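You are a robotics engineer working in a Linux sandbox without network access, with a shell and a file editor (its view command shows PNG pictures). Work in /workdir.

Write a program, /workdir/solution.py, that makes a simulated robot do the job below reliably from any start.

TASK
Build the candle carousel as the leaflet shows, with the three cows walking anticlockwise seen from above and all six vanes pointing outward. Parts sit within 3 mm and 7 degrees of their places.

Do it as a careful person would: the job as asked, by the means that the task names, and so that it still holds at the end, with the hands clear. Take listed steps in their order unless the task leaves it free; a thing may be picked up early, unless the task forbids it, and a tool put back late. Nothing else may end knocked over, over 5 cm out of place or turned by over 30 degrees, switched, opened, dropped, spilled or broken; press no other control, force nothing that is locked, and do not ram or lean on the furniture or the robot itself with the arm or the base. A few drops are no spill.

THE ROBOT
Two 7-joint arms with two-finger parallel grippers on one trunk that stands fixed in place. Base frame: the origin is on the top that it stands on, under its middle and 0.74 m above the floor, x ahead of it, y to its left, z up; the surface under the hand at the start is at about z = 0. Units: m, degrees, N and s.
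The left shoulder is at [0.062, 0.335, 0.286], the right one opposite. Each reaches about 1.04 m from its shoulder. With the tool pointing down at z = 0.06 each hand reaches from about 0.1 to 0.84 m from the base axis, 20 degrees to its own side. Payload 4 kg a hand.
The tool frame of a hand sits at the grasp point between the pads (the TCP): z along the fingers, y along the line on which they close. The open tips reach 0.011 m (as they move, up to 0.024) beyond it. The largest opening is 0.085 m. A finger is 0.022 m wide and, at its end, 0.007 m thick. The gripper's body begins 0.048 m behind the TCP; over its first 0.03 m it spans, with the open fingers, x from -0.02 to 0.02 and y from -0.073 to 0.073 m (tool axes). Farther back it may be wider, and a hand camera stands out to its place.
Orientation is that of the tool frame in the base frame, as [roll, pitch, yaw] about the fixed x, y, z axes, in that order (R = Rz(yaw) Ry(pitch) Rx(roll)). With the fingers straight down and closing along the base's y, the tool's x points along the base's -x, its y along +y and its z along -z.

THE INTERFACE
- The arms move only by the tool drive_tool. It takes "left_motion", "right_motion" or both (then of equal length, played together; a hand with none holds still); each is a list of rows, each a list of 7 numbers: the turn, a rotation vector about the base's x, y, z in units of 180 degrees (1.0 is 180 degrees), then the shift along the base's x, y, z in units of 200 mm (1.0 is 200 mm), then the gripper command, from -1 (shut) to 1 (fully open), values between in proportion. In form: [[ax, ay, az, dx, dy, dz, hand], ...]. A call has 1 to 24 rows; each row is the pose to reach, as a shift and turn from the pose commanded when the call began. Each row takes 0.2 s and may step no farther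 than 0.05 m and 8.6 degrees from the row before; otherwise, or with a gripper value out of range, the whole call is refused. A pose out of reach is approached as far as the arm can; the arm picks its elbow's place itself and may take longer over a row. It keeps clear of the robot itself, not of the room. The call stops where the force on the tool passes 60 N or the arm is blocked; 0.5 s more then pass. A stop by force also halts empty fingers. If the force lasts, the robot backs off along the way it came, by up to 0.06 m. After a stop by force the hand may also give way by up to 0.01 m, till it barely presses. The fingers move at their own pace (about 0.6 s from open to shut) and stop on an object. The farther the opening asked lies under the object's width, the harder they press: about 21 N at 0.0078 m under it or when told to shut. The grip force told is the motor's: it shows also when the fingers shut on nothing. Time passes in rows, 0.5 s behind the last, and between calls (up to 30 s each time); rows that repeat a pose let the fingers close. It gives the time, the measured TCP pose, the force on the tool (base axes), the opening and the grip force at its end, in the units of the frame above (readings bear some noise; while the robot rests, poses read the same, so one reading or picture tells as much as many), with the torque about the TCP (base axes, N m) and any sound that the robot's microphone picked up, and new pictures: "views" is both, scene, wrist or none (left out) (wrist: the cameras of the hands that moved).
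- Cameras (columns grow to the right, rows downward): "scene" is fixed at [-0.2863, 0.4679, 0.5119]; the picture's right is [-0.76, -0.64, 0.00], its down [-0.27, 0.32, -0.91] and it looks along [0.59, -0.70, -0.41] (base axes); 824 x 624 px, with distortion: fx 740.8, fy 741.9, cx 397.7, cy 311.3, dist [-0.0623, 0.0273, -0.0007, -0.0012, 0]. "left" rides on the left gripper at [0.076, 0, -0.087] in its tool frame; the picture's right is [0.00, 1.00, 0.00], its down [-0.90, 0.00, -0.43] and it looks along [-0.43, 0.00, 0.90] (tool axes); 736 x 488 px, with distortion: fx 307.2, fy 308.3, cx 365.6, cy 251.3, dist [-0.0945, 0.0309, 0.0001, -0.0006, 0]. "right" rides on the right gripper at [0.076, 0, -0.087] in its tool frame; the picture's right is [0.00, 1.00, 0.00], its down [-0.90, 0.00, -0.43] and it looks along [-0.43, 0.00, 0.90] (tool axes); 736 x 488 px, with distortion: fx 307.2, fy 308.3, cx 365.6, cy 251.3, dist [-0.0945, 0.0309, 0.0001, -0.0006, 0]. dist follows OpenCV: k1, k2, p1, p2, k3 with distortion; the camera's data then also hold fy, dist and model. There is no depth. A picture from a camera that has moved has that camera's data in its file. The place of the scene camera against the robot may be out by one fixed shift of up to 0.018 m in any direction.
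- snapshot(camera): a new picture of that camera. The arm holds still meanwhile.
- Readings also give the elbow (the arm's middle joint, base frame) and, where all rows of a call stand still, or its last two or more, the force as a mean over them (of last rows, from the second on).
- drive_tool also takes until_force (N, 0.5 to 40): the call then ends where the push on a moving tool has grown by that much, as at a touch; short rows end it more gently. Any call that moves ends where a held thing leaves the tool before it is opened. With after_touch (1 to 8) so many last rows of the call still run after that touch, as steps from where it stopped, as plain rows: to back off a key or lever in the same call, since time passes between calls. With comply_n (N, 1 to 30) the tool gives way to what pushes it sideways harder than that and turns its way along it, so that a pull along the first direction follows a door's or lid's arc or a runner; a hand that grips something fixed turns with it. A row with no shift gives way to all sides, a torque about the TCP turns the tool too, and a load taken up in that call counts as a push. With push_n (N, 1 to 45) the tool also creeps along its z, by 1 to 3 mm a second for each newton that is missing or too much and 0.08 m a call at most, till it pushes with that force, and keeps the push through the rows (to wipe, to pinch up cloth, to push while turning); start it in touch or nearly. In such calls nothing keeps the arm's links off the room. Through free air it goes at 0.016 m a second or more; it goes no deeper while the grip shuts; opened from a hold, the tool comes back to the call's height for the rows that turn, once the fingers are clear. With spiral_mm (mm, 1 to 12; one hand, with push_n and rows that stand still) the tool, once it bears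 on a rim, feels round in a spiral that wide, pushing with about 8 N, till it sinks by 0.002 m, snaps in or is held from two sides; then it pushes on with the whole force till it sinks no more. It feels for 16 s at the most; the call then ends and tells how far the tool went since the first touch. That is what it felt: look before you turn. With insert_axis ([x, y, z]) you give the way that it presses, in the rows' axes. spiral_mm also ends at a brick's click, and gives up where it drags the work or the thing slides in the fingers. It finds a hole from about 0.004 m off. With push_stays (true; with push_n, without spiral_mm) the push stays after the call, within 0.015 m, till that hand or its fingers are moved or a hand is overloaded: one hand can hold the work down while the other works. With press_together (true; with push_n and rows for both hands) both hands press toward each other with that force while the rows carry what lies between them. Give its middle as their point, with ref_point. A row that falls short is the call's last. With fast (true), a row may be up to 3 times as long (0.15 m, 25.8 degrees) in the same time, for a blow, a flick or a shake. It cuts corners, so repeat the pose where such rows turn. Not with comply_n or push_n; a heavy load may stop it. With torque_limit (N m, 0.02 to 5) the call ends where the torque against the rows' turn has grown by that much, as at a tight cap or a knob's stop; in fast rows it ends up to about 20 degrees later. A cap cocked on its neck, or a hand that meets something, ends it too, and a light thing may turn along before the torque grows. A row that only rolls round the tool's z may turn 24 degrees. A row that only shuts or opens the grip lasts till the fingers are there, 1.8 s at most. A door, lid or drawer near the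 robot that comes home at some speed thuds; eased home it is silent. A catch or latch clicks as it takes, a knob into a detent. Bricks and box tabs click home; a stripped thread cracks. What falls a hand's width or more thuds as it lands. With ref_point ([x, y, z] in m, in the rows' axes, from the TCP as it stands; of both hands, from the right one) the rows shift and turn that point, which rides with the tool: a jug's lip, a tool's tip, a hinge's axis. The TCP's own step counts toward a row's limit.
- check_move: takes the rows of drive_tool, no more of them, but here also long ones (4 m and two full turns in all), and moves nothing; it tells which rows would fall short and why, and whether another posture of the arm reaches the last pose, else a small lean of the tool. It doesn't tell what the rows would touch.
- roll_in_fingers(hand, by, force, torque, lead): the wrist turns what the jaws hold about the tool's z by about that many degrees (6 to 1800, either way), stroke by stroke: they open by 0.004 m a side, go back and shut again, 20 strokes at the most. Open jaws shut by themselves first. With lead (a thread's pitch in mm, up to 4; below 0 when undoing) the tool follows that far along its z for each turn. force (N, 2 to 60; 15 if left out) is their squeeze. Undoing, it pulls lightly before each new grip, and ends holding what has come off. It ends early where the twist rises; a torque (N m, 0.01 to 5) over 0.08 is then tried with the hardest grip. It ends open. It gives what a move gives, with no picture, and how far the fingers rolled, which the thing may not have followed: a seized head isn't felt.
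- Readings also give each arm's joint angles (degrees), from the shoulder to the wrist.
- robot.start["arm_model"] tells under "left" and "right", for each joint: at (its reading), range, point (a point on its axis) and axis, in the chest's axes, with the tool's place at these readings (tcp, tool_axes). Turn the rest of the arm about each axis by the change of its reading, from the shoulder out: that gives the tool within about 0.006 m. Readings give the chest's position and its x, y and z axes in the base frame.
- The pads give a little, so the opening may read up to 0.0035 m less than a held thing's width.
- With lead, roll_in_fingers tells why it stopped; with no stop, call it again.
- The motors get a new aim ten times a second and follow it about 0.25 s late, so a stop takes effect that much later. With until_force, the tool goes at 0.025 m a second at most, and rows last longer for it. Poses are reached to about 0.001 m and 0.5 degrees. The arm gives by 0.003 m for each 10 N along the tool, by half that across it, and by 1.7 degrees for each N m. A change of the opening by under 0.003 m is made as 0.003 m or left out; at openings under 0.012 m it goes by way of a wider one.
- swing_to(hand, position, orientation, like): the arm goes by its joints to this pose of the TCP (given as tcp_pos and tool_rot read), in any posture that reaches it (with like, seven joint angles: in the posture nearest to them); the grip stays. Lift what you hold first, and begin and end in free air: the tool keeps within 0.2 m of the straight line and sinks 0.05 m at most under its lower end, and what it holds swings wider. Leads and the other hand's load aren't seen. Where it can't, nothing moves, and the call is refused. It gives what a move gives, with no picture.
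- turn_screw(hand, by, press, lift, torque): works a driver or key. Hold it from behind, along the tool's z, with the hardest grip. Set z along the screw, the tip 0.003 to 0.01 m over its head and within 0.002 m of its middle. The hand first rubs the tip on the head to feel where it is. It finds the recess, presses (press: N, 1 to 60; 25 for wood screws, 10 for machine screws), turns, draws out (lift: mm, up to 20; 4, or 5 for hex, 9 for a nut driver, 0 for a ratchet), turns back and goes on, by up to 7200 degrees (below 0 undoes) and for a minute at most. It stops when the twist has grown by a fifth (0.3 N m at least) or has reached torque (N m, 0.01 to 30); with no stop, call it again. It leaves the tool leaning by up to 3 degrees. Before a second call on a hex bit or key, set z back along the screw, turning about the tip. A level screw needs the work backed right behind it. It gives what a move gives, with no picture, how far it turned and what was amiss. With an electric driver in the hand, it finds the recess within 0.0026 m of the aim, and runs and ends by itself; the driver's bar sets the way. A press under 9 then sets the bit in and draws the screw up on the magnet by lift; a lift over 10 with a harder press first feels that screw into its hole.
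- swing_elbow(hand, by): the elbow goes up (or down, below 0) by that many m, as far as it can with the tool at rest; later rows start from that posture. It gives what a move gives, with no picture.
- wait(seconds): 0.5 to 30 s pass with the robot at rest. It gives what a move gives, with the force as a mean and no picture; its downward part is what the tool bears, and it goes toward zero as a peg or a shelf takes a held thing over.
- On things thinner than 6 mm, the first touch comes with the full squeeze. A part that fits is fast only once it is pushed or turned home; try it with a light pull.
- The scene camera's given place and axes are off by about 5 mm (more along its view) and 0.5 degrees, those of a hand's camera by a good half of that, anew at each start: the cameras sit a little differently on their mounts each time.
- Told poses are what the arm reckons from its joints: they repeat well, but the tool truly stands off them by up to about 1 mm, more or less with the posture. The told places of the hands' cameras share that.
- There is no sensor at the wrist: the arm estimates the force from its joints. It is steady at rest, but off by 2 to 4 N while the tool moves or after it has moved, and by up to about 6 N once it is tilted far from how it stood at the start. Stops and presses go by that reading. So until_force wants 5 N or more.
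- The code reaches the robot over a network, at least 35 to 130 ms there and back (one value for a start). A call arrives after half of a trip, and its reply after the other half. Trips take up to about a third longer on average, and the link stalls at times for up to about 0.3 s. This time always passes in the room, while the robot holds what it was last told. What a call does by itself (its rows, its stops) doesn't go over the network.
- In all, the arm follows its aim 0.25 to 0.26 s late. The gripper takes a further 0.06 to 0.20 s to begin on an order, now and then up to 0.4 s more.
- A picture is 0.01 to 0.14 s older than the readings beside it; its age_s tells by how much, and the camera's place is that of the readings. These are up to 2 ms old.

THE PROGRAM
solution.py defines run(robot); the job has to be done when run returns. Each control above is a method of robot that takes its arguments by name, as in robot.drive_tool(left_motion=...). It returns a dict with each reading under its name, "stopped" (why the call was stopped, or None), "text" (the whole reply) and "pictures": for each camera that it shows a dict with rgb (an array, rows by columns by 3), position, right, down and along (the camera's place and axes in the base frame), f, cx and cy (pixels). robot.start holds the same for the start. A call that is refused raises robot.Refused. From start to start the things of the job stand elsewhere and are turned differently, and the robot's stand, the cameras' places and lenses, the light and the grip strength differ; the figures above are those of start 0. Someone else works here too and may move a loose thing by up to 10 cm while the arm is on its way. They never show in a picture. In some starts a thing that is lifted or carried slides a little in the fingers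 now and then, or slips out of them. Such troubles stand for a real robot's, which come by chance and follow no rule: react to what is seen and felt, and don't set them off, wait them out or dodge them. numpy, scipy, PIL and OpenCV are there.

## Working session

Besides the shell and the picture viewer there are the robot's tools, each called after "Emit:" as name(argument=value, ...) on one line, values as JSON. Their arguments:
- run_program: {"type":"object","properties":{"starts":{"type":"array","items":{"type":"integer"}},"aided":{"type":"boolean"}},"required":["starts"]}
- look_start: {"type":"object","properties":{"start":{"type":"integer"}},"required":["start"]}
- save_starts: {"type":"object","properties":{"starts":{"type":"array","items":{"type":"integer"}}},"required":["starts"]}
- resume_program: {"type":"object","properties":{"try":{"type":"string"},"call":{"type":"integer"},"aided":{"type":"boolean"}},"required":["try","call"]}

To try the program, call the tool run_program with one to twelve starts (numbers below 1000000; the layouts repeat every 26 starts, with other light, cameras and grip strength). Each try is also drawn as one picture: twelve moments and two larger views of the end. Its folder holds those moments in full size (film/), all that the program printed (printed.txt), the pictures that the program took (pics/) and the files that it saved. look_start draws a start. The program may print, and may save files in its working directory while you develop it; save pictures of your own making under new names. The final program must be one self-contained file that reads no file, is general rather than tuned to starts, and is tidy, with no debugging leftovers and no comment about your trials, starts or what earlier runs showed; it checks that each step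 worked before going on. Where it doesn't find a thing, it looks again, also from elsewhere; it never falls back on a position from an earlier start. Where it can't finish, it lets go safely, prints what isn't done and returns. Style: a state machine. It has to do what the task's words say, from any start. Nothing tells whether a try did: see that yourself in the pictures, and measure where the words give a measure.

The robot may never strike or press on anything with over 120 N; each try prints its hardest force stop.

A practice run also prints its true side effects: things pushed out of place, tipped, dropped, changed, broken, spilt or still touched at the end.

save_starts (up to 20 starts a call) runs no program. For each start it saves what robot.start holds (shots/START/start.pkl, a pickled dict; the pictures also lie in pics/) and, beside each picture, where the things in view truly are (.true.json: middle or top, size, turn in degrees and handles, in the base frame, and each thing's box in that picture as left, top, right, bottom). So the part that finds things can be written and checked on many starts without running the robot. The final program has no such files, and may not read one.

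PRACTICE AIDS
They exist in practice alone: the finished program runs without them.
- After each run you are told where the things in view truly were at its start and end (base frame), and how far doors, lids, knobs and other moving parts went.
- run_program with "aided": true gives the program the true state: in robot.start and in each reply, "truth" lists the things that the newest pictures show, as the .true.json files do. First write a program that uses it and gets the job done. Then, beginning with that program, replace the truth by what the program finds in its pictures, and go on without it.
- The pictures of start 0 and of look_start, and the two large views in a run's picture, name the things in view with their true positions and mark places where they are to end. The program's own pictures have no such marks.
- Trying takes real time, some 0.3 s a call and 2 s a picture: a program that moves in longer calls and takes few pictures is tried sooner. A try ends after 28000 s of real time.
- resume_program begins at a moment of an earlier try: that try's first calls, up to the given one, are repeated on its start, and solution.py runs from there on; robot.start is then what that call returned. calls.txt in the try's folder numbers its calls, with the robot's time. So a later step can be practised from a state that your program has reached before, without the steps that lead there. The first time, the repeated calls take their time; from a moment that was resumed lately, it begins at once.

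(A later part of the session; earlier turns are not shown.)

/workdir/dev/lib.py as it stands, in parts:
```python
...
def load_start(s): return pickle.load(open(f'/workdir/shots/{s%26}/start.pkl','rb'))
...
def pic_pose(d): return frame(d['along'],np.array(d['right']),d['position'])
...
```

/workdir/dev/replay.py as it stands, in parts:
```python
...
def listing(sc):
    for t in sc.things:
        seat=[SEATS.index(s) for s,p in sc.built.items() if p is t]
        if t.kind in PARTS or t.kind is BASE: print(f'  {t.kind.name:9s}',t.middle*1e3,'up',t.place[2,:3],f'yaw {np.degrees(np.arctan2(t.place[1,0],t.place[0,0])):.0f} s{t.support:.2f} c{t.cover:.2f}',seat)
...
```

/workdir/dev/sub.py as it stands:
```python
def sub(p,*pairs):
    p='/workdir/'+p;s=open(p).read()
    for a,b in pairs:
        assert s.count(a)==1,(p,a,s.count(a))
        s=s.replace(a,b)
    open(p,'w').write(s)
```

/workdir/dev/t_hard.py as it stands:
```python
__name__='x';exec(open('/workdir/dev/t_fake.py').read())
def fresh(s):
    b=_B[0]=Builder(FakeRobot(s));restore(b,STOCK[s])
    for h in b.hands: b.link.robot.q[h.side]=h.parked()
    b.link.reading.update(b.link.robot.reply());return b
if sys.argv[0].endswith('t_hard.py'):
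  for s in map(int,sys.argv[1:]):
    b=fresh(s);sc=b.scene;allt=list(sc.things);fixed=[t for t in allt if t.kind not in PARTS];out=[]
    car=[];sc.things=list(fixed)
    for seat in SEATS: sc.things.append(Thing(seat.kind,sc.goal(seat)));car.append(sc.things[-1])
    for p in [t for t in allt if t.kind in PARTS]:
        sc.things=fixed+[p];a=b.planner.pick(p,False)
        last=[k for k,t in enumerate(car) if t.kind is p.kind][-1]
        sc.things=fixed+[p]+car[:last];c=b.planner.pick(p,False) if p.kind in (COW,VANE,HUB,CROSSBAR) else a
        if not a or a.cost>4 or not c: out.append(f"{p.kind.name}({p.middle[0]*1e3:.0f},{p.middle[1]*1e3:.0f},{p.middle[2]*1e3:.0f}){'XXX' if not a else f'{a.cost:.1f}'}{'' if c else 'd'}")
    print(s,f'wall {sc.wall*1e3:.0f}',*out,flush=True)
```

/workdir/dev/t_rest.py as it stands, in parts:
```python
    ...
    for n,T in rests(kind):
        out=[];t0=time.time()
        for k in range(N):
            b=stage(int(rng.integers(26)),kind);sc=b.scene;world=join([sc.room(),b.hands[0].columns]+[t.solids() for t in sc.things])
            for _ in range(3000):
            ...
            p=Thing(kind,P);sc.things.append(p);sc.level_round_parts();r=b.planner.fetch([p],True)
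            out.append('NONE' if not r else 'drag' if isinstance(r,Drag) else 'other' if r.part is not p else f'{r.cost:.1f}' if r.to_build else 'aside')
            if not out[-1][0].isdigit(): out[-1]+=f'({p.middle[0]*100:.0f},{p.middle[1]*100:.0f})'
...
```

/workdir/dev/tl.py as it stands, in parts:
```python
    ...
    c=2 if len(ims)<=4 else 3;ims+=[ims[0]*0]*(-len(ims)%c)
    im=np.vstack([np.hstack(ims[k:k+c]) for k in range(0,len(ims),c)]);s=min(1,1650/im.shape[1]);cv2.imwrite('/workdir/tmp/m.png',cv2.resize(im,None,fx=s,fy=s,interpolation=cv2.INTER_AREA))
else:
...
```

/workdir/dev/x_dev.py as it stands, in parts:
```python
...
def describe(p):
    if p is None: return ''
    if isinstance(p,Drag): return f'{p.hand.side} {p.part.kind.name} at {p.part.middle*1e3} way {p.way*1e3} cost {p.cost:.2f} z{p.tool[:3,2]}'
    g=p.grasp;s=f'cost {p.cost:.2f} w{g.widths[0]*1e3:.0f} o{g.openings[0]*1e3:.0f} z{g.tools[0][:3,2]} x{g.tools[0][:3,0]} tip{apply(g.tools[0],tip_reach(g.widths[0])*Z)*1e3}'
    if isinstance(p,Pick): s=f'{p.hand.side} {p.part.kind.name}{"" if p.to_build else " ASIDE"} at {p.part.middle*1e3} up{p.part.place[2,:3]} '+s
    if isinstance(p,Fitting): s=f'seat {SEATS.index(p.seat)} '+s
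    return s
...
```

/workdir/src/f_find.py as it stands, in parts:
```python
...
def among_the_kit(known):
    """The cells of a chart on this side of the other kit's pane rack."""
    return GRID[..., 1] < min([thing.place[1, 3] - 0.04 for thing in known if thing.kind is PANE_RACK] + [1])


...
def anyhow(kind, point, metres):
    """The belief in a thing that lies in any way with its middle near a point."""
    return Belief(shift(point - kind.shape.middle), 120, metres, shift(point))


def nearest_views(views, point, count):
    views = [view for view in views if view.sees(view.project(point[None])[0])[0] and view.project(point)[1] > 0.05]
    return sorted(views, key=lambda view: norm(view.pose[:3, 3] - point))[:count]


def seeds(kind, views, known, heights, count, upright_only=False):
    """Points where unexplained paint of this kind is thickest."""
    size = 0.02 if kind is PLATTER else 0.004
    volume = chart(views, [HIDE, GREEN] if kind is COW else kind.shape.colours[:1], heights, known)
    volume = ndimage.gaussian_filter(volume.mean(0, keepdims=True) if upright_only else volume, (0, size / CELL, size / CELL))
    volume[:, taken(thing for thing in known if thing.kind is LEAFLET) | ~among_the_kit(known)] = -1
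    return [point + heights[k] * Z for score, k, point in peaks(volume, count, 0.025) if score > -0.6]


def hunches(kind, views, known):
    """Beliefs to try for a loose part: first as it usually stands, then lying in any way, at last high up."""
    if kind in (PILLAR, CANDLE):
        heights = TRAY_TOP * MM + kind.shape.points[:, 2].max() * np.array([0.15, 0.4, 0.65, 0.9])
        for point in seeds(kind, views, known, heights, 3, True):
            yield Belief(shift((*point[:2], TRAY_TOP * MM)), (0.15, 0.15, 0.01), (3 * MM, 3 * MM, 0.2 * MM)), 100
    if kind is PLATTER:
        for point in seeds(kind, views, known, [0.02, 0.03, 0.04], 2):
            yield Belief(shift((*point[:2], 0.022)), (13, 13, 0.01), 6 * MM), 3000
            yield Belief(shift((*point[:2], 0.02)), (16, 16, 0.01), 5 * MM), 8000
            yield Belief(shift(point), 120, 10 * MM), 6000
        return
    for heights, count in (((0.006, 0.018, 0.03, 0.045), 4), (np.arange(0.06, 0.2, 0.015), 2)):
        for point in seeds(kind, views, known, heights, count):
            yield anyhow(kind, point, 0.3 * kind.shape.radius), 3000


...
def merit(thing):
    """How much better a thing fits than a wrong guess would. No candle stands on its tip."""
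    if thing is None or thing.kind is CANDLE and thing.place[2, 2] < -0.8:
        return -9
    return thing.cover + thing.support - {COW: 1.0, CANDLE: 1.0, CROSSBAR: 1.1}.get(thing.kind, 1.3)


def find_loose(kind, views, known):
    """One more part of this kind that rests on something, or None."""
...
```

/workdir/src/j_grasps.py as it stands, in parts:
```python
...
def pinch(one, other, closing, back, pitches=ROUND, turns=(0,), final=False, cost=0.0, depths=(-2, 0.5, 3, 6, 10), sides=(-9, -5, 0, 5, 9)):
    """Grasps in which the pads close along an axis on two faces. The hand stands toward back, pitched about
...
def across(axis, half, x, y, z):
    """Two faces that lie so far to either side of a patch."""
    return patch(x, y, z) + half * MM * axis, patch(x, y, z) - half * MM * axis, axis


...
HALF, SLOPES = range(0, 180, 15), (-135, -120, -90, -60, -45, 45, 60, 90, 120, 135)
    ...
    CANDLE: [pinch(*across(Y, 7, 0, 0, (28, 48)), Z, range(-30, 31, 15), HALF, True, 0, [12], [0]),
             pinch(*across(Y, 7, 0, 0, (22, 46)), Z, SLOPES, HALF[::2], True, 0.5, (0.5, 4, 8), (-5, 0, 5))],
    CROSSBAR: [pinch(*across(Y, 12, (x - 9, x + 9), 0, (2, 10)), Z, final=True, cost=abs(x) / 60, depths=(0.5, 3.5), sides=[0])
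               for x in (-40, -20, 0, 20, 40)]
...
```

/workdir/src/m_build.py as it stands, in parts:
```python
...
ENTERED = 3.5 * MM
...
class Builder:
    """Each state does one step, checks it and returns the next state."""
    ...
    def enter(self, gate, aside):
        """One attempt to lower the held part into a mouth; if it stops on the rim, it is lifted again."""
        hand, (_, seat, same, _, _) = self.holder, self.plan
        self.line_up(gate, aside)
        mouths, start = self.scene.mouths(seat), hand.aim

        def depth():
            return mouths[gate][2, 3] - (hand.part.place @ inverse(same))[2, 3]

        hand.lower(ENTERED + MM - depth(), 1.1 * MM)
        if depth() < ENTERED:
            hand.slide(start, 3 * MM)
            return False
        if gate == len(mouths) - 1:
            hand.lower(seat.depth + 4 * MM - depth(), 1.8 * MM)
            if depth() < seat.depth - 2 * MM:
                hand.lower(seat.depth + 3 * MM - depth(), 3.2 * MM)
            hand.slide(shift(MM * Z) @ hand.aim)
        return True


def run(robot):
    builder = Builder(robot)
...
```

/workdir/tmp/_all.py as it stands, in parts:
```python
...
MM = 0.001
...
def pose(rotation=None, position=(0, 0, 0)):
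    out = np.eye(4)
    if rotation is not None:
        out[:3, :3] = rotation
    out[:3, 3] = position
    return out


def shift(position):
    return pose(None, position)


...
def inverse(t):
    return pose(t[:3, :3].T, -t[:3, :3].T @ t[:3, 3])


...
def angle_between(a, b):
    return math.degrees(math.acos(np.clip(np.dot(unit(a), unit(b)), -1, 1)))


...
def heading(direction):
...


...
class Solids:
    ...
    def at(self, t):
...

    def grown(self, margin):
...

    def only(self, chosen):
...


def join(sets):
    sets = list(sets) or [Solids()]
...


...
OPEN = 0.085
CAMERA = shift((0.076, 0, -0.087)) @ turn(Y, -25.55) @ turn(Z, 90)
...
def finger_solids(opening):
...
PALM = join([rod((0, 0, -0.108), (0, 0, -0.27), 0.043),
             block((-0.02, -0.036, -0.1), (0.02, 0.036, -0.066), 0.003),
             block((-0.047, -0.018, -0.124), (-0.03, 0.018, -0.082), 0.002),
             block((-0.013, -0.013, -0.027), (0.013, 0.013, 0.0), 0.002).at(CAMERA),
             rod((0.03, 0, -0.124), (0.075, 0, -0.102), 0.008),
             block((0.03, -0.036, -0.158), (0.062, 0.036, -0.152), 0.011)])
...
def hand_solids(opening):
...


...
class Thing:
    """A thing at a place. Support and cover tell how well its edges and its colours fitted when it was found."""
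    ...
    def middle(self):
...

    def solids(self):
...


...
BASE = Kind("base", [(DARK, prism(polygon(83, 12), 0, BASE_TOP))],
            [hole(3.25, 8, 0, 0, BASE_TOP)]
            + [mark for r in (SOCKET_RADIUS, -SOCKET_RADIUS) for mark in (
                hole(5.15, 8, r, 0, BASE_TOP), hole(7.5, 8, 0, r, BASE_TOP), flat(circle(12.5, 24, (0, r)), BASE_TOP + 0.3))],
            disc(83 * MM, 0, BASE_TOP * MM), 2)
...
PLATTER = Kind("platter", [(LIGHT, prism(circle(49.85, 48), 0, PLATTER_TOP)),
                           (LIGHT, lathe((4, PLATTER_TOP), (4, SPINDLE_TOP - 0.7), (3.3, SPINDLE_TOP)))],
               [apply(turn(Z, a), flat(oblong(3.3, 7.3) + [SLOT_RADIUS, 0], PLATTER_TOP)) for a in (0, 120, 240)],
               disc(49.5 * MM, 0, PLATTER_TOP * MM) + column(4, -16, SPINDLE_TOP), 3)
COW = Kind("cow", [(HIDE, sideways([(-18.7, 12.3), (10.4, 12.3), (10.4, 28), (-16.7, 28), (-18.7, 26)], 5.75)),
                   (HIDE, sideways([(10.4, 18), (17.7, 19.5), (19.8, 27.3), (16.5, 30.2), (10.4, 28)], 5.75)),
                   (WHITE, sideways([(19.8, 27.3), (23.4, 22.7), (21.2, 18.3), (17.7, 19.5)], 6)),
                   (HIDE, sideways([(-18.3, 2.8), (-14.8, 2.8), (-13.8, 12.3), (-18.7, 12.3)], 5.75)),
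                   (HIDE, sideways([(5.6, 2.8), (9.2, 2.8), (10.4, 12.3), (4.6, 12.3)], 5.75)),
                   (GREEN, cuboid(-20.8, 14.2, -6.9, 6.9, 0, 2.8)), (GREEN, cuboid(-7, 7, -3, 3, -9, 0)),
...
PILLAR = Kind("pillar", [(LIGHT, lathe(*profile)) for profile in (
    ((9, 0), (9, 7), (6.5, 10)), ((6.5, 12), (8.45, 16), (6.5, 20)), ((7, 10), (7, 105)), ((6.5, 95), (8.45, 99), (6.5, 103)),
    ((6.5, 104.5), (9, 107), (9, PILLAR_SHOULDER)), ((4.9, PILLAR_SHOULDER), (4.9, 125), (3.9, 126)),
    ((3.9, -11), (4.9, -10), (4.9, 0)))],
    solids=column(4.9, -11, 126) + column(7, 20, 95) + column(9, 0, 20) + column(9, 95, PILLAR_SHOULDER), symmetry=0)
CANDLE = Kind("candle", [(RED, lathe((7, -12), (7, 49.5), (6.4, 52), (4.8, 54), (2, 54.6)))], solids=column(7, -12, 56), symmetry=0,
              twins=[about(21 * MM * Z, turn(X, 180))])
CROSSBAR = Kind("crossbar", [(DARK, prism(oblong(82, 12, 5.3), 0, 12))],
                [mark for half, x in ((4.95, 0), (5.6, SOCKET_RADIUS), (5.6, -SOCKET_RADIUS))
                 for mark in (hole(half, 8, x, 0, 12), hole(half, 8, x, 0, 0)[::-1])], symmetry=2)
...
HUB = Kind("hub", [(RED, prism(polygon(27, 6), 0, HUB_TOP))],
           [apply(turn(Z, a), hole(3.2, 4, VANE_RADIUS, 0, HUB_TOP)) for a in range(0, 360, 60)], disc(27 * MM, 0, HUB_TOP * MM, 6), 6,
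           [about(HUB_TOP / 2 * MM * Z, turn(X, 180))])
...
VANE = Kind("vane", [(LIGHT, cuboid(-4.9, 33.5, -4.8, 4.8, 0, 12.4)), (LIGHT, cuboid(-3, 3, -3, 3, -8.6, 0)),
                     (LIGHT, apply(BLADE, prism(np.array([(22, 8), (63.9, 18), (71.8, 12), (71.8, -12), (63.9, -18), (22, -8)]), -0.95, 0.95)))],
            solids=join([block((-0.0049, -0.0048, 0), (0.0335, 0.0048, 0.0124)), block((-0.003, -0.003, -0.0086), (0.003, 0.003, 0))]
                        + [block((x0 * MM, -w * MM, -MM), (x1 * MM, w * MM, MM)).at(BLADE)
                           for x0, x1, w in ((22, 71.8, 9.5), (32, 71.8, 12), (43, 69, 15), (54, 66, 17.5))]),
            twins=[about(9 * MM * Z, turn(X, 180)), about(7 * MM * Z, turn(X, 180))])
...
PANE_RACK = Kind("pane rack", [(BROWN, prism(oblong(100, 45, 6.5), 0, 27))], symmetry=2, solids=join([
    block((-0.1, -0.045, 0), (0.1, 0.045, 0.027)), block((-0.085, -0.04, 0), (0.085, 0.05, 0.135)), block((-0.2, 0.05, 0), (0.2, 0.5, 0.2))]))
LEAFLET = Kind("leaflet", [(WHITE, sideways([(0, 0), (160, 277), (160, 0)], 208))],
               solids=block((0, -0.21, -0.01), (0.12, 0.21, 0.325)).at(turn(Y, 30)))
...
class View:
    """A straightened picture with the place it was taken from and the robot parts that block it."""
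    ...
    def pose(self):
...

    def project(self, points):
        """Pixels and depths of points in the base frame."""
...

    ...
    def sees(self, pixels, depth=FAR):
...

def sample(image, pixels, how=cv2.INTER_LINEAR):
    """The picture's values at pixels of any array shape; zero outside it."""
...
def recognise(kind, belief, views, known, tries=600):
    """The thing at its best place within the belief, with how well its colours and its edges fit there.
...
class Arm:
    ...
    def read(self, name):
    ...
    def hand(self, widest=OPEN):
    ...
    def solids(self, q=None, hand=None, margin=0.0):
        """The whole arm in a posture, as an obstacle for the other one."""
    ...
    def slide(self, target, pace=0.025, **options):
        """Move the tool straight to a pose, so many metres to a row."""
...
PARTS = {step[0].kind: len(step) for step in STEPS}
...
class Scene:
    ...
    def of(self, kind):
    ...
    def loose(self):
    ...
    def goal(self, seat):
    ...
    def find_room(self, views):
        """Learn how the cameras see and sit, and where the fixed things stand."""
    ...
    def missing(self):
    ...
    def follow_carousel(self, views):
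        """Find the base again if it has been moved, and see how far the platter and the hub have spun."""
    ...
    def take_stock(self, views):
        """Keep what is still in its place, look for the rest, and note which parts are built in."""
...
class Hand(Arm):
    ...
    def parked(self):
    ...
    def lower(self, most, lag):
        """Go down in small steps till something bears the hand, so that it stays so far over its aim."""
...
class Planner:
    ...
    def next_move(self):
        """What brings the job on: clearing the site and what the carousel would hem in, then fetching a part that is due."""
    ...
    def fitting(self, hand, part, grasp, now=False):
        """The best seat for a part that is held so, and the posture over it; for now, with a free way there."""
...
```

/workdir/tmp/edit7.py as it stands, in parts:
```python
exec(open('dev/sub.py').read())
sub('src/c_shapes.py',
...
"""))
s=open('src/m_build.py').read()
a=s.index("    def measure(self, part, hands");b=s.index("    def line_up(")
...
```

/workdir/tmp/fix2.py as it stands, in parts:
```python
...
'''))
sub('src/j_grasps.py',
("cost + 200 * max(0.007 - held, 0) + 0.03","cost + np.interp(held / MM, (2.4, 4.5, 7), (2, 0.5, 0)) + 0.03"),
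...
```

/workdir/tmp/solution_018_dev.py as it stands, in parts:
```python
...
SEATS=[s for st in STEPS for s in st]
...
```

```bash
cd /workdir
pgrep -af t_rest; cat tmp/o1.txt tmp/o2.txt; sed -n 96,135p src/b_solids.py
```

```text
CANDLE down [ 0.97 -0.26 -0.  ] aside(50,-36) aside(9,10) aside(18,-28) aside(29,-38) drag(45,-42) aside(40,-36) aside(45,16) aside(44,27) aside(14,17) drag(9,-24) 252s
CANDLE down [ 0.  0. -1.] 1.4 1.6 1.0 1.0 1.0 2.2 1.3 1.3 1.7 0.9 23s
HUB down [ 0.  0. -1.] 0.8 0.9 1.3 1.2 1.7 0.8 10s
HUB down [ 1. -0.  0.] 5.3 5.3 5.5 6.0 3.1 5.5 99s
HUB down [ 0.5   0.87 -0.  ] 3.2 4.0 5.4 5.6 4.0 5.4 69s
HUB down [-0.5  -0.87 -0.  ] 8.5 5.5 5.5 5.4 5.3 5.3 120s
HUB down [ 0.5  -0.87  0.  ] 5.3 4.8 5.4 5.4 5.3 3.9 97s
HUB down [ 0. -0.  1.] 5.0 4.9 4.8 5.0 4.8 4.7 124s


def tip_reach(opening):
    """How far the finger tips stand beyond the TCP; they swing on links as they open."""
    return math.sqrt(0.0575 ** 2 - (opening / 2 - 0.0057) ** 2) - 0.033


def pad_solids(opening):
    h, tip = opening / 2, tip_reach(opening)
    pad = block((-0.011, h, tip - 0.0375), (0.011, h + 0.0075, tip))
    return pad + pad.at(turn(Z, 180))


def finger_solids(opening):
    h, tip = opening / 2, tip_reach(opening)
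    crank = (0, 0.055 + 0.17 * h, -0.064 - 0.55 * h)
    finger = join([block((-0.0195, h + 0.001, tip - 0.058), (0.0195, h + 0.016, tip - 0.0375)),
                   rod((0, h + 0.009, tip - 0.042), (0, h + 0.026, tip - 0.051), 0.006, (0.009, 0.001)),
                   rod((0, h + 0.026, tip - 0.051), crank, 0.007, (0.012, 0.001)),
                   rod((0, 0.013, -0.078), (0, h + 0.008, tip - 0.048), 0.006, (0.014, 0.0)),
                   rod((0, 0.03, -0.084), crank, 0.008, (0.008, 0.001))])
    return pad_solids(opening) + finger + finger.at(turn(Z, 180))


PALM = join([rod((0, 0, -0.108), (0, 0, -0.27), 0.043),
             block((-0.02, -0.036, -0.1), (0.02, 0.036, -0.066), 0.003),
             block((-0.047, -0.018, -0.124), (-0.03, 0.018, -0.082), 0.002),
             block((-0.013, -0.013, -0.027), (0.013, 0.013, 0.0), 0.002).at(CAMERA),
             rod((0.03, 0, -0.124), (0.075, 0, -0.102), 0.008),
             block((0.03, -0.036, -0.158), (0.062, 0.036, -0.152), 0.011)])


@functools.lru_cache(256)
def hand_solids(opening):
    return finger_solids(opening) + PALM


TABLE = block((-1, -2, -0.2), (2, 2, 0))
TRUNK = join([disc(0.052, 0, 0.085, 8), block((-0.125, -0.027, 0.08), (0.078, 0.027, 0.118)),
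              rod((0, 0, 0.1), (-0.2, 0, 0.72), 0.028), rod((-0.2, 0, 0.72), (-0.1, 0, 0.86), 0.08)])
```

```bash
cd /workdir && export OPENBLAS_NUM_THREADS=1 && python3 - <<'EOF'
exec(open('dev/sub.py').read())
sub('src/j_grasps.py',("""             pinch(*across(Y, 7, 0, 0, (22, 46)), Z, SLOPES, HALF[::2], True, 0.5, (0.5, 4, 8), (-5, 0, 5))],
""","""             pinch(*across(Y, 7, 0, 0, (22, 46)), Z, SLOPES, HALF[::2], True, 0.5, (0.5, 4, 8), (-5, 0, 5)),
             pinch(*across(Y, 7, 0, 0, (30, 46)), Z, [-50, -40, 40, 50], [0], True, 1, (3.2, 4.2), (-7.5, -6.5, 6.5, 7.5)),
             pinch(*across(Y, 7, 0, 0, (-8, 8)), Z, [-120, -105, -90, -75, -60, 60, 75, 90, 105, 120], [0], False, 0, (3, 4, 5), (-7, -4, 0, 4, 7))],
"""))
sub('dev/t_rest.py',("out.append('NONE'","t1=time.time();out.append('NONE'"),("f'{r.cost:.1f}' if r.to_build","f'{r.cost:.1f}'+('d' if r.grasp.final[0] and b.planner.fitting(r.hand,p,r.grasp) else 'p') if r.to_build"),
("        out=[];t0=time.time()\n","        out=[];t0=time.time()\n        if n[2]<-.99 and kind is not PILLAR: continue\n"))
EOF
(timeout 560 python3 dev/t_rest.py 14 CANDLE > tmp/o1.txt 2>&1 &) ; timeout 560 python3 dev/t_rest.py 5 PILLAR > tmp/o2.txt 2>&1; sleep 1; cat tmp/o1.txt tmp/o2.txt
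```

```text
PILLAR down [ 1. -0.  0.] drag(53,-36) 5.1d 4.9d 5.1d 4.8d 33s
PILLAR down [ 0.  0. -1.] 0.9d 0.7d 0.8d 0.8d 0.8d 9s
PILLAR down [ 0. -0.  1.] 3.0d 3.0d 3.1d 2.9d 2.9d 8s
```

```bash
cd /workdir && sleep 200; cat tmp/o1.txt; pgrep -af t_rest; (export OPENBLAS_NUM_THREADS=1; timeout 350 python3 dev/t_rest.py 5 CROSSBAR)
```

```text
31424 timeout 560 python3 dev/t_rest.py 14 CANDLE
CROSSBAR down [-0.  1. -0.] 5.6p 5.6p 5.5p 5.3p 5.5p 36s
CROSSBAR down [ 0. -1. -0.] 5.9p 5.3p 5.6p 5.3p drag(20,-40) 41s
CROSSBAR down [-1.  0.  0.] 2.7d 2.8d 2.8d 3.5d 2.8d 3s
CROSSBAR down [1. 0. 0.] 3.3d 3.0d 3.1d NONE(13,-38) 3.7d 68s
CROSSBAR down [-0.  0.  1.] 1.6d drag(17,-43) NONE(12,-40) 1.7d drag(16,-30) 69s
```

```bash
cd /workdir && cat tmp/o1.txt; pgrep -af t_rest; export OPENBLAS_NUM_THREADS=1; (timeout 500 python3 dev/t_rest.py 4 PLATTER > tmp/o2.txt 2>&1 &); timeout 500 python3 dev/t_rest.py 5 COW; cat tmp/o2.txt
```

```text
CANDLE down [ 0.97 -0.26 -0.  ] 5.6p 5.4p 6.7p 6.5p drag(45,-42) 5.8p 5.5p 5.5p 5.4p drag(9,-24) 6.5d 6.2d 5.6p drag(28,-39) 459s
31424 timeout 560 python3 dev/t_rest.py 14 CANDLE
COW down [ 0.   -1.    0.04] 6.9p 6.7p other(46,-41) 7.2p 7.0p 47s
COW down [-0.    1.    0.04] drag(44,-40) 6.7p 8.2p 6.7p 6.7p 59s
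COW down [-0.07 -0.    1.  ] 6.4p 5.8p 6.3p 6.6p 6.5p 37s
COW down [-0.55  0.   -0.84] 4.2d 2.0d 4.7d 9.9p 2.0d 17s
COW down [-1.    0.    0.09] 5.6p 10.0p 10.2p 5.5p 7.5p 31s
COW down [ 0.93  0.   -0.38] drag(13,-38) aside(23,-35) 2.7d 2.7d 3.1d 40s
PLATTER down [-0.1  -0.31 -0.95] 1.7d 1.0d 1.3d 0.9d 19s
PLATTER down [-0.58 -0.75  0.33] 5.4p 5.4p 5.2p 5.3p 38s
PLATTER down [-0. -0.  1.] drag(14,-5) drag(37,23) drag(28,22) drag(49,22) 7s
```

```bash
cd /workdir && export OPENBLAS_NUM_THREADS=1 && python3 - <<'EOF'
exec(open('dev/sub.py').read())
sub('src/m_build.py',("""One attempt to lower the held part into a mouth; if it stops on the rim, it is lifted again.""","""One attempt to lower the held part into a mouth; if it stops on the rim or well short of home, it is lifted again."""),
("""        hand.lower(ENTERED + MM - depth(), 1.1 * MM)
        if depth() < ENTERED:
            hand.slide(start, 3 * MM)
            return False
        if gate == len(mouths) - 1:
            hand.lower(seat.depth + 4 * MM - depth(), 1.8 * MM)
            if depth() < seat.depth - 2 * MM:
                hand.lower(seat.depth + 3 * MM - depth(), 3.2 * MM)
            hand.slide(shift(MM * Z) @ hand.aim)
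        return True
""","""        hand.lower(ENTERED + MM - depth(), 1.1 * MM)
        if depth() >= ENTERED:
            if gate < len(mouths) - 1:
                return True
            hand.lower(seat.depth + 4 * MM - depth(), 1.8 * MM)
            if depth() < seat.depth - 2 * MM:
                hand.lower(seat.depth + 3 * MM - depth(), 3.2 * MM)
            if depth() > seat.depth - 4.5 * MM:
                hand.slide(shift(MM * Z) @ hand.aim)
                return True
        hand.slide(start, 3 * MM)
        return False
"""))
EOF
cat > dev/final.py <<'EOF'
# replay the pictures of a final-build run (no saved states)
exec(open('/workdir/dev/replay.py').read())
import json
def pic(f):
    d=json.load(open(f));d['rgb']=cv2.imread(f[:-4]+'png')[:,:,::-1].copy();return d
def pics(run): return {int(f.split('/')[-1].split('_')[0]):f for f in glob.glob(f'/workdir/runs/{run}/pics/*.json') if 'true' not in f and '000_' not in f.split('/')[-1][:4]}
def start_of(run):
    class R: start=dict(load_start(0),pictures={s:pic(f'/workdir/runs/{run}/pics/000_{s}.json') for s in ('left','right')})
    b=_B[0]=Builder(R);return b
def view_of(b,f,width=.085):
    d=pic(f);h=b.hands[int('right' in f)];tool=pic_pose(d)@inverse(CAMERA)
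    v=View(h.lens,d,(finger_solids(width).grown(MM)+PALM.only([1])).at(tool)+h.other.solids(h.other.parked(),hand_solids(OPEN).grown(MM)));v.f=f;return v
def surveys(run):
    P=pics(run);out=[];last=None;turns=0
    for n in sorted(P):
        side='right' in P[n]
        if abs(json.load(open(P[n]))['position'][2]-.35)>.004: last=None;continue
        if last is None or turns==2 and last==False and not side and len(out[-1])>=15 and sum('left' in f for f in out[-1][-2:])==2 or turns==2 and side: out.append([]);turns=0
        elif side!=last: turns+=1
        out[-1].append(P[n]);last=side
    return out
EOF
cat > tmp/t_222.py <<'EOF'
exec(open('/workdir/dev/final.py').read())
import time
run='026_start222';b=start_of(run);sc=b.scene;S=surveys(run);print([(f[0].split('/')[-1][:4],len(f)) for f in S],flush=True)
vs=[view_of(b,f) for f in S[0]];sc.find_room(vs[:12]);sc.take_stock(vs);listing(sc)
pickle.dump(dict(things=[(t.kind.name,t.place,t.support) for t in sc.things],wall=sc.wall,lens=[(h.lens.offset,h.lens.table_tone) for h in b.hands]),open('/workdir/tmp/s222.pkl','wb'))
EOF
timeout 560 python3 tmp/t_222.py
```

```text
[('006_', 16), ('155_', 16), ('560_', 16), ('708_', 16), ('854_', 16), ('1087', 16), ('1241', 1), ('1290', 1), ('1301', 16), ('1625', 16), ('1679', 16), ('1730', 16), ('1786', 16), ('1842', 16), ('1900', 16), ('1950', 16), ('2002', 16), ('2056', 15), ('2120', 15), ('2168', 14), ('2228', 17), ('2286', 11), ('2336', 16), ('2386', 15), ('2435', 16), ('2492', 16), ('2544', 16), ('2597', 16), ('2647', 8), ('2711', 15), ('2767', 15), ('2823', 14), ('2876', 13), ('2927', 9), ('3073', 10), ('3128', 9), ('3271', 13), ('3415', 12)]
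  base      [281.83 -80.01  10.67] up [-0. -0.  1.] yaw -90 s0.89 c0.88 []
  platter   [124.57 106.31  85.46] up [ 0.29 -0.07  0.95] yaw 27 s0.92 c0.92 []
  pillar    [ 437.09 -308.53   82.64] up [ 0. -0.  1.] yaw -0 s0.81 c0.93 []
  pillar    [ 442.99 -364.39   82.62] up [-0. -0.  1.] yaw -0 s0.79 c0.86 []
  hub       [132.34  -6.27  14.31] up [0.   0.01 1.  ] yaw 40 s0.89 c0.91 []
  candle    [ 357.14 -298.44   45.32] up [-0.  0.  1.] yaw 0 s0.68 c0.58 []
  candle    [ 296.94 -298.55   45.26] up [-0. -0.  1.] yaw 0 s0.73 c0.59 []
  crossbar  [320.34 134.01   6.89] up [-0.  0.  1.] yaw 94 s0.91 c0.85 []
  cow       [ 241.31 -259.23   21.27] up [0.02 0.02 1.  ] yaw 51 s0.73 c0.60 []
  cow       [ 227.88 -205.84   21.22] up [0.01 0.01 1.  ] yaw 5 s0.77 c0.58 []
  cow       [ 136.72 -169.46   21.51] up [ 0.02 -0.    1.  ] yaw -153 s0.77 c0.59 []
  vane      [ 321.82 -123.3    25.03] up [ 0. -0.  1.] yaw 143 s0.86 c0.96 []
  vane      [359.14 114.41  11.66] up [ 0.07  0.85 -0.52] yaw -113 s0.84 c0.94 []
  vane      [336.44 225.22   8.12] up [-0.23 -0.32  0.92] yaw 144 s0.79 c0.92 []
  vane      [ 350.71 -392.5     8.29] up [-0.12 -0.74  0.66] yaw -110 s0.85 c0.98 []
  vane      [448.96 -23.8   30.81] up [-0. -0.  1.] yaw 123 s0.84 c0.97 []
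  vane      [365.88  23.07  10.88] up [ 0.09 -0.96  0.25] yaw -108 s0.85 c0.94 []
```

```bash
cd /workdir && export OPENBLAS_NUM_THREADS=1 && cat > tmp/t_222b.py <<'EOF'
exec(open('/workdir/dev/final.py').read())
import time
run='026_start222';b=start_of(run);sc=b.scene;S=[s for s in surveys(run) if int(s[0].split('/')[-1].split('_')[0])>=1625]
d=pickle.load(open('/workdir/tmp/s222.pkl','rb'));K={k.name:k for k in list(globals().values()) if isinstance(k,Kind)};sc.wall=d['wall']
for h,(o,t) in zip(b.hands,d['lens']): h.lens.offset,h.lens.table_tone=o,t
for n,T,s in d['things']:
    if K[n] not in PARTS: sc.things.append(Thing(K[n],T));sc.things[-1].support=s
vs=[view_of(b,f) for f in S[0]]
for seat in SEATS[:-1]:
    sc.things.append(Thing(seat.kind,sc.goal(seat)));sc.built[seat]=sc.things[-1]
sc.follow_carousel(vs)
def brief():
    o=[]
    for seat,p in sc.built.items():
        if p.kind in (PLATTER,HUB): o.append(f'{p.kind.name}{(p.place[:3,3]*1e3).round(1)} tilt{angle_between(Z,p.place[:3,2]):.1f} yaw{heading(p.place[:3,0]):.1f}')
    B=sc.of(BASE)[0];o.append(f'base{(B.place[:3,3]*1e3).round(1)} tilt{angle_between(Z,B.place[:3,2]):.1f} s{B.support:.2f}')
    return ' '.join(o)+f' built {len(sc.built)} loose {[(p.kind.name,(p.middle*1e3).round().tolist(),round(p.support,2),round(p.cover,2)) for p in sc.loose()]} '+' '.join(f'{t.kind.name[:8]}({t.middle[0]*1e3:.0f},{t.middle[1]*1e3:.0f},{t.middle[2]*1e3:.0f})' for t in sc.things if t.kind not in PARTS and t.kind not in (LEAFLET,PANE_RACK,BASE))
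print(brief(),flush=True)
for s in S[:21]:
    t=time.time();vs=[view_of(b,f) for f in s];sc.take_stock(vs);print(s[0].split('/')[-1][:4],len(s),brief(),f'{time.time()-t:.0f}s',flush=True)
EOF
nohup python3 tmp/t_222b.py > tmp/o1.txt 2>&1 &
python3 - <<'EOF'
import json,glob
P={int(f.split('/')[-1].split('_')[0]):f for f in glob.glob('/workdir/runs/026_start222/pics/*.json')}
print(' '.join(f"{n}{P[n].split('_')[-1][0]}({json.load(open(P[n]))['position'][0]*100:.0f},{json.load(open(P[n]))['position'][1]*100:.0f})" for n in sorted(P) if 2590<n<2770))
EOF
sleep 420; cat tmp/o1.txt | cut -c1-330
```

```text
2593r(27,-5) 2597r(29,-31) 2601r(35,-20) 2603r(25,-9) 2607r(19,-20) 2610r(31,-25) 2612r(46,-30) 2615r(40,-31) 2622l(47,23) 2624l(46,-3) 2629l(28,2) 2631l(34,3) 2633l(28,19) 2635l(28,-3) 2638l(20,6) 2640l(31,19) 2645r(26,-6) 2647r(32,-29) 2649r(33,-17) 2655r(26,-14) 2659r(31,-33) 2671r(19,-18) 2674r(41,-27) 2679l(45,19) 2681l(44,-5) 2687l(12,-17) 2692l(16,-15) 2696l(32,16) 2706l(31,15) 2711l(30,1) 2713l(34,3) 2715l(31,19) 2718l(33,-2) 2722l(18,8) 2724l(31,18) 2729r(30,-7) 2733r(31,-32) 2738r(34,-22) 2740r(21,-20) 2742r(29,-26) 2744r(38,-29) 2747r(44,-33) 2755l(45,-3) 2761l(44,21) 2767l(29,17)
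platter[282.5 -80.7  25.6] tilt0.1 yaw-60.0 hub[282.8 -80.3 156. ] tilt0.1 yaw-89.7 base[282.2 -80.6   1.7] tilt0.1 s0.80 built 15 loose [] vane rac(430,-15,13) candle t(327,-258,13) pillar t(440,-337,12) lantern (228,253,6) platter (209,109,12)
1625 16 platter[282.5 -80.8  25.8] tilt0.1 yaw-60.2 hub[282.7 -80.2 156.1] tilt0.1 yaw-89.8 base[282.3 -80.6   1.7] tilt0.1 s0.80 built 15 loose [] vane rac(430,-15,13) candle t(327,-259,14) pillar t(440,-337,13) lantern (228,252,7) platter (209,108,13) 25s
1679 16 platter[282.4 -80.8  25.6] tilt0.1 yaw-60.4 hub[282.7 -80.  156.6] tilt0.1 yaw-90.0 base[282.4 -80.5   1.7] tilt0.1 s0.82 built 15 loose [] vane rac(430,-15,14) candle t(327,-258,14) pillar t(440,-337,13) lantern (228,252,7) platter (210,108,13) 23s
1730 16 platter[282.4 -80.9  25.5] tilt0.1 yaw-60.0 hub[282.8 -80.1 156.6] tilt0.1 yaw-89.8 base[282.3 -80.6   1.6] tilt0.1 s0.85 built 15 loose [] vane rac(430,-15,14) candle t(327,-259,14) pillar t(440,-337,13) lantern (228,252,7) platter (209,108,14) 24s
1786 16 platter[282.4 -80.9  25.2] tilt0.2 yaw-60.4 hub[282.7 -80.  156.4] tilt0.2 yaw-89.8 base[282.3 -80.7   1.4] tilt0.2 s0.80 built 15 loose [] vane rac(430,-15,14) candle t(327,-259,14) pillar t(440,-337,14) lantern (228,252,7) platter (210,108,14) 24s
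1842 16 platter[282.3 -80.7  25.2] tilt0.1 yaw-60.7 hub[282.6 -80.  156.2] tilt0.1 yaw-89.7 base[282.2 -80.5   1.4] tilt0.1 s0.83 built 15 loose [] vane rac(430,-15,14) candle t(327,-258,14) pillar t(439,-337,14) lantern (228,252,7) platter (210,108,14) 23s
1900 16 platter[282.5 -80.8  25.3] tilt0.1 yaw-60.5 hub[282.7 -80.  156.3] tilt0.1 yaw-89.9 base[282.2 -80.6   1.5] tilt0.1 s0.81 built 15 loose [] vane rac(430,-15,14) candle t(327,-259,14) pillar t(440,-337,14) lantern (228,252,7) platter (210,108,14) 22s
1950 16 platter[282.4 -80.6  25.3] tilt0.0 yaw-60.2 hub[282.6 -79.9 156.6] tilt0.0 yaw-89.4 base[282.3 -80.5   1.6] tilt0.0 s0.79 built 15 loose [] vane rac(430,-15,14) candle t(327,-258,14) pillar t(440,-337,14) lantern (228,252,7) platter (210,108,14) 22s
2002 16 platter[282.3 -80.9  25.1] tilt0.1 yaw-60.2 hub[282.6 -80.2 156.3] tilt0.1 yaw-89.7 base[282.4 -80.6   1.5] tilt0.1 s0.82 built 15 loose [] vane rac(430,-15,14) candle t(327,-258,14) pillar t(439,-337,14) lantern (228,252,7) platter (210,108,14) 24s
2056 15 platter[282.5 -80.8  25.4] tilt0.1 yaw-60.2 hub[282.8 -79.8 156.5] tilt0.1 yaw-89.8 base[282.4 -80.5   1.6] tilt0.1 s0.84 built 15 loose [] vane rac(431,-15,14) candle t(327,-259,14) pillar t(440,-337,14) lantern (228,251,8) platter (210,108,14) 24s
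2120 15 platter[282.5 -80.6  25.1] tilt0.1 yaw-60.6 hub[282.8 -79.9 155.8] tilt0.1 yaw-89.7 base[282.3 -80.6   1.5] tilt0.1 s0.83 built 15 loose [] vane rac(430,-15,14) candle t(327,-258,14) pillar t(440,-337,14) lantern (228,252,8) platter (210,108,14) 22s
2168 14 platter[282.3 -80.9  25.5] tilt0.1 yaw-60.7 hub[282.6 -80.1 156.2] tilt0.1 yaw-90.0 base[282.3 -80.5   1.4] tilt0.1 s0.87 built 15 loose [] vane rac(431,-15,13) candle t(327,-259,14) pillar t(440,-337,14) lantern (228,251,8) platter (210,108,14) 21s
2228 17 platter[282.5 -80.5  26. ] tilt0.1 yaw-60.6 hub[282.9 -79.9 156.4] tilt0.1 yaw-89.9 base[282.3 -80.5   1.6] tilt0.1 s0.82 built 15 loose [] vane rac(430,-15,13) candle t(327,-258,14) pillar t(439,-337,14) lantern (228,252,8) platter (210,108,14) 26s
2286 11 platter[282.4 -80.9  25.1] tilt0.2 yaw-60.5 hub[282.7 -80.1 156. ] tilt0.2 yaw-89.7 base[282.3 -80.6   1. ] tilt0.2 s0.85 built 15 loose [] vane rac(431,-16,13) candle t(327,-259,14) pillar t(440,-337,14) lantern (228,252,7) platter (210,108,14) 22s
2336 16 platter[282.5 -80.6  25.6] tilt0.1 yaw-60.5 hub[282.7 -79.8 156.3] tilt0.1 yaw-89.7 base[282.2 -80.7   1.2] tilt0.1 s0.82 built 15 loose [] vane rac(430,-15,14) candle t(327,-259,14) pillar t(440,-337,14) lantern (228,252,8) platter (210,108,14) 20s
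2386 15 platter[282.4 -80.8  25.6] tilt0.1 yaw-60.6 hub[282.6 -80.2 156.5] tilt0.2 yaw-89.8 base[282.3 -80.7   1.3] tilt0.1 s0.83 built 15 loose [] vane rac(430,-15,14) candle t(327,-258,14) pillar t(439,-337,14) lantern (228,252,8) platter (210,108,14) 17s
2435 16 platter[282.2 -81.   25.6] tilt0.0 yaw-60.2 hub[282.7 -79.9 156.3] tilt0.1 yaw-89.8 base[282.2 -80.5   1.4] tilt0.0 s0.80 built 15 loose [] vane rac(430,-16,14) candle t(327,-258,14) pillar t(440,-337,14) lantern (228,251,8) platter (210,108,14) 16s
2492 16 platter[282.4 -81.   25.3] tilt0.1 yaw-60.3 hub[282.7 -80.3 156.6] tilt0.1 yaw-90.2 base[282.2 -80.6   1.4] tilt0.1 s0.83 built 15 loose [] vane rac(430,-16,14) candle t(327,-259,14) pillar t(439,-337,14) lantern (228,251,8) platter (210,108,14) 17s
2544 16 platter[282.6 -80.5  26.2] tilt0.2 yaw-60.0 hub[282.8 -79.7 156.5] tilt0.2 yaw-89.7 base[282.4 -80.5   1.7] tilt0.2 s0.81 built 15 loose [] vane rac(430,-15,14) candle t(327,-258,14) pillar t(440,-336,14) lantern (228,252,8) platter (210,108,14) 16s
```

```bash
cd /workdir && export OPENBLAS_NUM_THREADS=1 && tail -4 tmp/o1.txt | cut -c1-260; cat > tmp/t_222c.py <<'EOF'
exec(open('/workdir/tmp/t_222b.py').read().split('def brief')[0])
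vs=[view_of(b,f) for f in S[1]]
G=np.stack(np.meshgrid(np.arange(-.15,.75,.002),np.arange(-.65,.85,.002),[0.],indexing='ij'),-1)[:,:,0]
acc=np.zeros((*G.shape[:2],3));W=np.zeros(G.shape[:2]);C=W.copy()
for v in vs:
    px,d=v.project(G);way=v.pose[:3,3]-G;ok=v.sees(px)*(d>.05);sh=(way[...,2]**2/(way*way).sum(-1))**6*ok
    acc+=sh[...,None]*np.dstack([sample(v.rgb[:,:,k].astype('f4'),px) for k in range(3)]);W+=sh;C+=ok
im=(255*(acc/np.maximum(W,1e-9)[...,None]/255)**.7).astype('u1')[::-1,::-1,::-1].copy();c=cv2.applyColorMap((np.minimum(C,6)*42).astype('u1'),cv2.COLORMAP_VIRIDIS)[::-1,::-1].copy()
for I in (im,c):
  for x in np.arange(-.1,.75,.1): cv2.putText(I,f'{x:.1f}',(0,int((.75-x)/.002)),0,.4,(0,255,255),1)
  for y in np.arange(-.6,.85,.1): cv2.putText(I,f'|{y:.1f}',(int((.85-y)/.002),10),0,.4,(0,255,255),1)
cv2.imwrite('/workdir/tmp/m.png',np.hstack([im,c]))
EOF
timeout 300 python3 tmp/t_222c.py
```

```text
2492 16 platter[282.4 -81.   25.3] tilt0.1 yaw-60.3 hub[282.7 -80.3 156.6] tilt0.1 yaw-90.2 base[282.2 -80.6   1.4] tilt0.1 s0.83 built 15 loose [] vane rac(430,-16,14) candle t(327,-259,14) pillar t(439,-337,14) lantern (228,251,8) platter (210,108,14) 17s
2544 16 platter[282.6 -80.5  26.2] tilt0.2 yaw-60.0 hub[282.8 -79.7 156.5] tilt0.2 yaw-89.7 base[282.4 -80.5   1.7] tilt0.2 s0.81 built 15 loose [] vane rac(430,-15,14) candle t(327,-258,14) pillar t(440,-336,14) lantern (228,252,8) platter (210,108,14) 16s
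2597 16 platter[282.5 -80.7  25.7] tilt0.2 yaw-60.0 hub[282.8 -79.8 156.6] tilt0.2 yaw-89.6 base[282.3 -80.6   1.5] tilt0.2 s0.83 built 15 loose [] vane rac(430,-15,14) candle t(327,-258,14) pillar t(440,-337,14) lantern (228,251,8) platter (210,108,14) 17s
2647 8 platter[282.5 -80.9  25.4] tilt0.1 yaw-60.3 hub[282.4 -80.2 156.3] tilt0.2 yaw-89.7 base[282.2 -80.6   1.3] tilt0.1 s0.81 built 15 loose [] vane rac(430,-15,14) candle t(327,-258,14) pillar t(439,-337,14) lantern (228,252,8) platter (209,108,14) 12s
```

View /workdir/tmp/m.png

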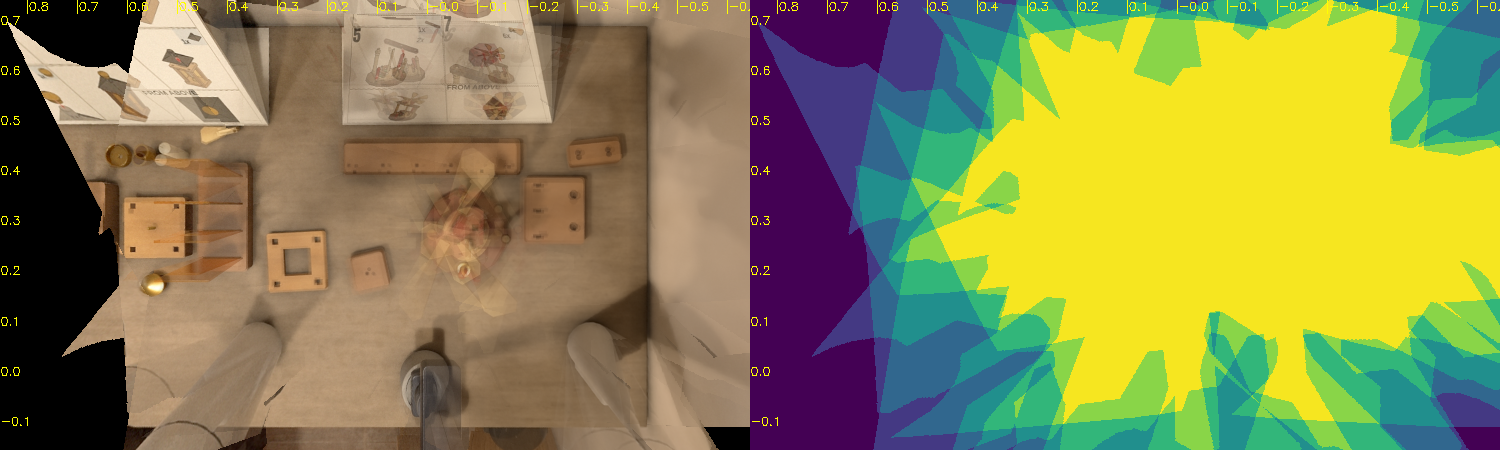

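```bash
cd /workdir && export OPENBLAS_NUM_THREADS=1 && python3 - <<'EOF'
exec(open('dev/sub.py').read())
sub('src/f_find.py',("def seeds(kind, views, known, heights, count, upright_only=False):\n    \"\"\"Points where unexplained paint of this kind is thickest.\"\"\"","def seeds(kind, views, known, heights, count, upright_only=False, astray=False):\n    \"\"\"Points where unexplained paint of this kind is thickest, among the kit or else outside it.\"\"\""),
("| ~among_the_kit(known)] = -1","| (among_the_kit(known) == astray)] = -1"),
("then lying in any way, at last high up.","then lying in any way, high up, at last by the other kit."),
("""    for heights, count in (((0.006, 0.018, 0.03, 0.045), 4), (np.arange(0.06, 0.2, 0.015), 2)):
        for point in seeds(kind, views, known, heights, count):
""","""    for heights, count, astray in (((0.006, 0.018, 0.03, 0.045), 4, False), (np.arange(0.06, 0.2, 0.015), 2, False), ((0.006, 0.018), 4, True)):
        for point in seeds(kind, views, known, heights, count, astray=astray):
"""))
EOF
cat > tmp/t_222d.py <<'EOF'
exec(open('/workdir/tmp/t_222b.py').read().split('def brief')[0])
for s in S[:4]:
    vs=[view_of(b,f) for f in s];t=time.time()
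    print([(p[:2]*1e3).round().tolist() for p in seeds(VANE,vs,sc.things,(.006,.018),6,astray=True)])
    p=find_loose(VANE,vs,sc.things);print(p and ((p.middle*1e3).round(),p.place[2,:3],p.support,p.cover),f'{time.time()-t:.0f}s',flush=True)
sc.things.append(p);t=time.time();r=b.planner.next_move();print(type(r).__name__,describe(r),f'{time.time()-t:.0f}s')
EOF
cat > tmp/t_fp.py <<'EOF'
exec(open('/workdir/dev/final.py').read())
for run in sys.argv[1:]:
    b=start_of(run);sc=b.scene;vs=[view_of(b,f) for f in surveys(run)[0]];sc.find_room(vs[:12]);sc.take_stock(vs);o=[]
    for kind in (PILLAR,HUB,CANDLE,CROSSBAR,COW,VANE):
        c=[recognise(kind,anyhow(kind,p,.3*kind.shape.radius),nearest_views(vs,p,6),sc.things,3000) for p in seeds(kind,vs,sc.things,(.006,.018),4,astray=True)]
        p=max(c+[None],key=merit);o.append(f'{kind.name} {merit(p):.2f}'+(f'({p.middle[0]*100:.0f},{p.middle[1]*100:.0f},{p.middle[2]*100:.0f}) s{p.support:.2f}' if merit(p)>-.4 else ''))
    print(run,[k.name for k in sc.missing()],*o,flush=True)
EOF
(timeout 570 python3 tmp/t_fp.py 026_start{209,212,214,215,216,217} > tmp/o2.txt 2>&1 &); timeout 560 python3 tmp/t_222d.py; sleep 200; cat tmp/o2.txt
```

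```text
[[480.0, 417.0], [480.0, 390.0], [342.0, 528.0], [435.0, 612.0], [426.0, 585.0], [342.0, 555.0]]
(array([ 237., -106.,  186.]), array([-0.03,  0.04,  1.  ]), np.float64(0.8680195743318481), np.float64(0.7778776030593366)) 5s
[[474.0, 429.0], [480.0, 402.0], [486.0, 375.0], [342.0, 531.0], [243.0, 537.0], [267.0, 570.0]]
(array([ 237., -106.,  186.]), array([-0.04,  0.03,  1.  ]), np.float64(0.7577649558791686), np.float64(0.7593069091699545)) 5s
[[480.0, 423.0], [480.0, 396.0], [270.0, 558.0], [270.0, 585.0], [339.0, 543.0], [243.0, 522.0]]
(array([ 237., -106.,  186.]), array([-0.03,  0.04,  1.  ]), np.float64(0.8279347575079218), np.float64(0.719223116946188)) 5s
[[483.0, 414.0], [483.0, 387.0], [468.0, 435.0], [438.0, 597.0], [345.0, 573.0], [258.0, 501.0]]
(array([ 237., -106.,  187.]), array([-0.03,  0.04,  1.  ]), np.float64(0.7837748519977512), np.float64(0.9006817485743476)) 4s
Pick left vane at [ 236.85 -105.77  186.53] up[-0.03  0.04  1.  ] cost 2.37 w10 o16 z[ 0.  0. -1.] x[1. 0. 0.] tip[9.25 0.   3.25] 2s
026_start209 [] pillar -0.88 hub -9.00 candle -9.00 crossbar -0.61 cow -9.00 vane -0.74
026_start212 [] pillar -0.63 hub -9.00 candle -9.00 crossbar -0.30(21,63,4) s0.34 cow -9.00 vane -0.56
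026_start214 [] pillar -0.76 hub -9.00 candle -9.00 crossbar -9.00 cow -9.00 vane -0.65
026_start215 [] pillar -0.82 hub -9.00 candle -9.00 crossbar -0.66 cow -9.00 vane -0.71
026_start216 [] pillar -0.57 hub -9.00 candle -9.00 crossbar -0.73 cow -9.00 vane -0.56
026_start217 [] pillar -0.43 hub -9.00 candle -9.00 crossbar -0.36(30,51,9) s0.38 cow -9.00 vane -0.65
```

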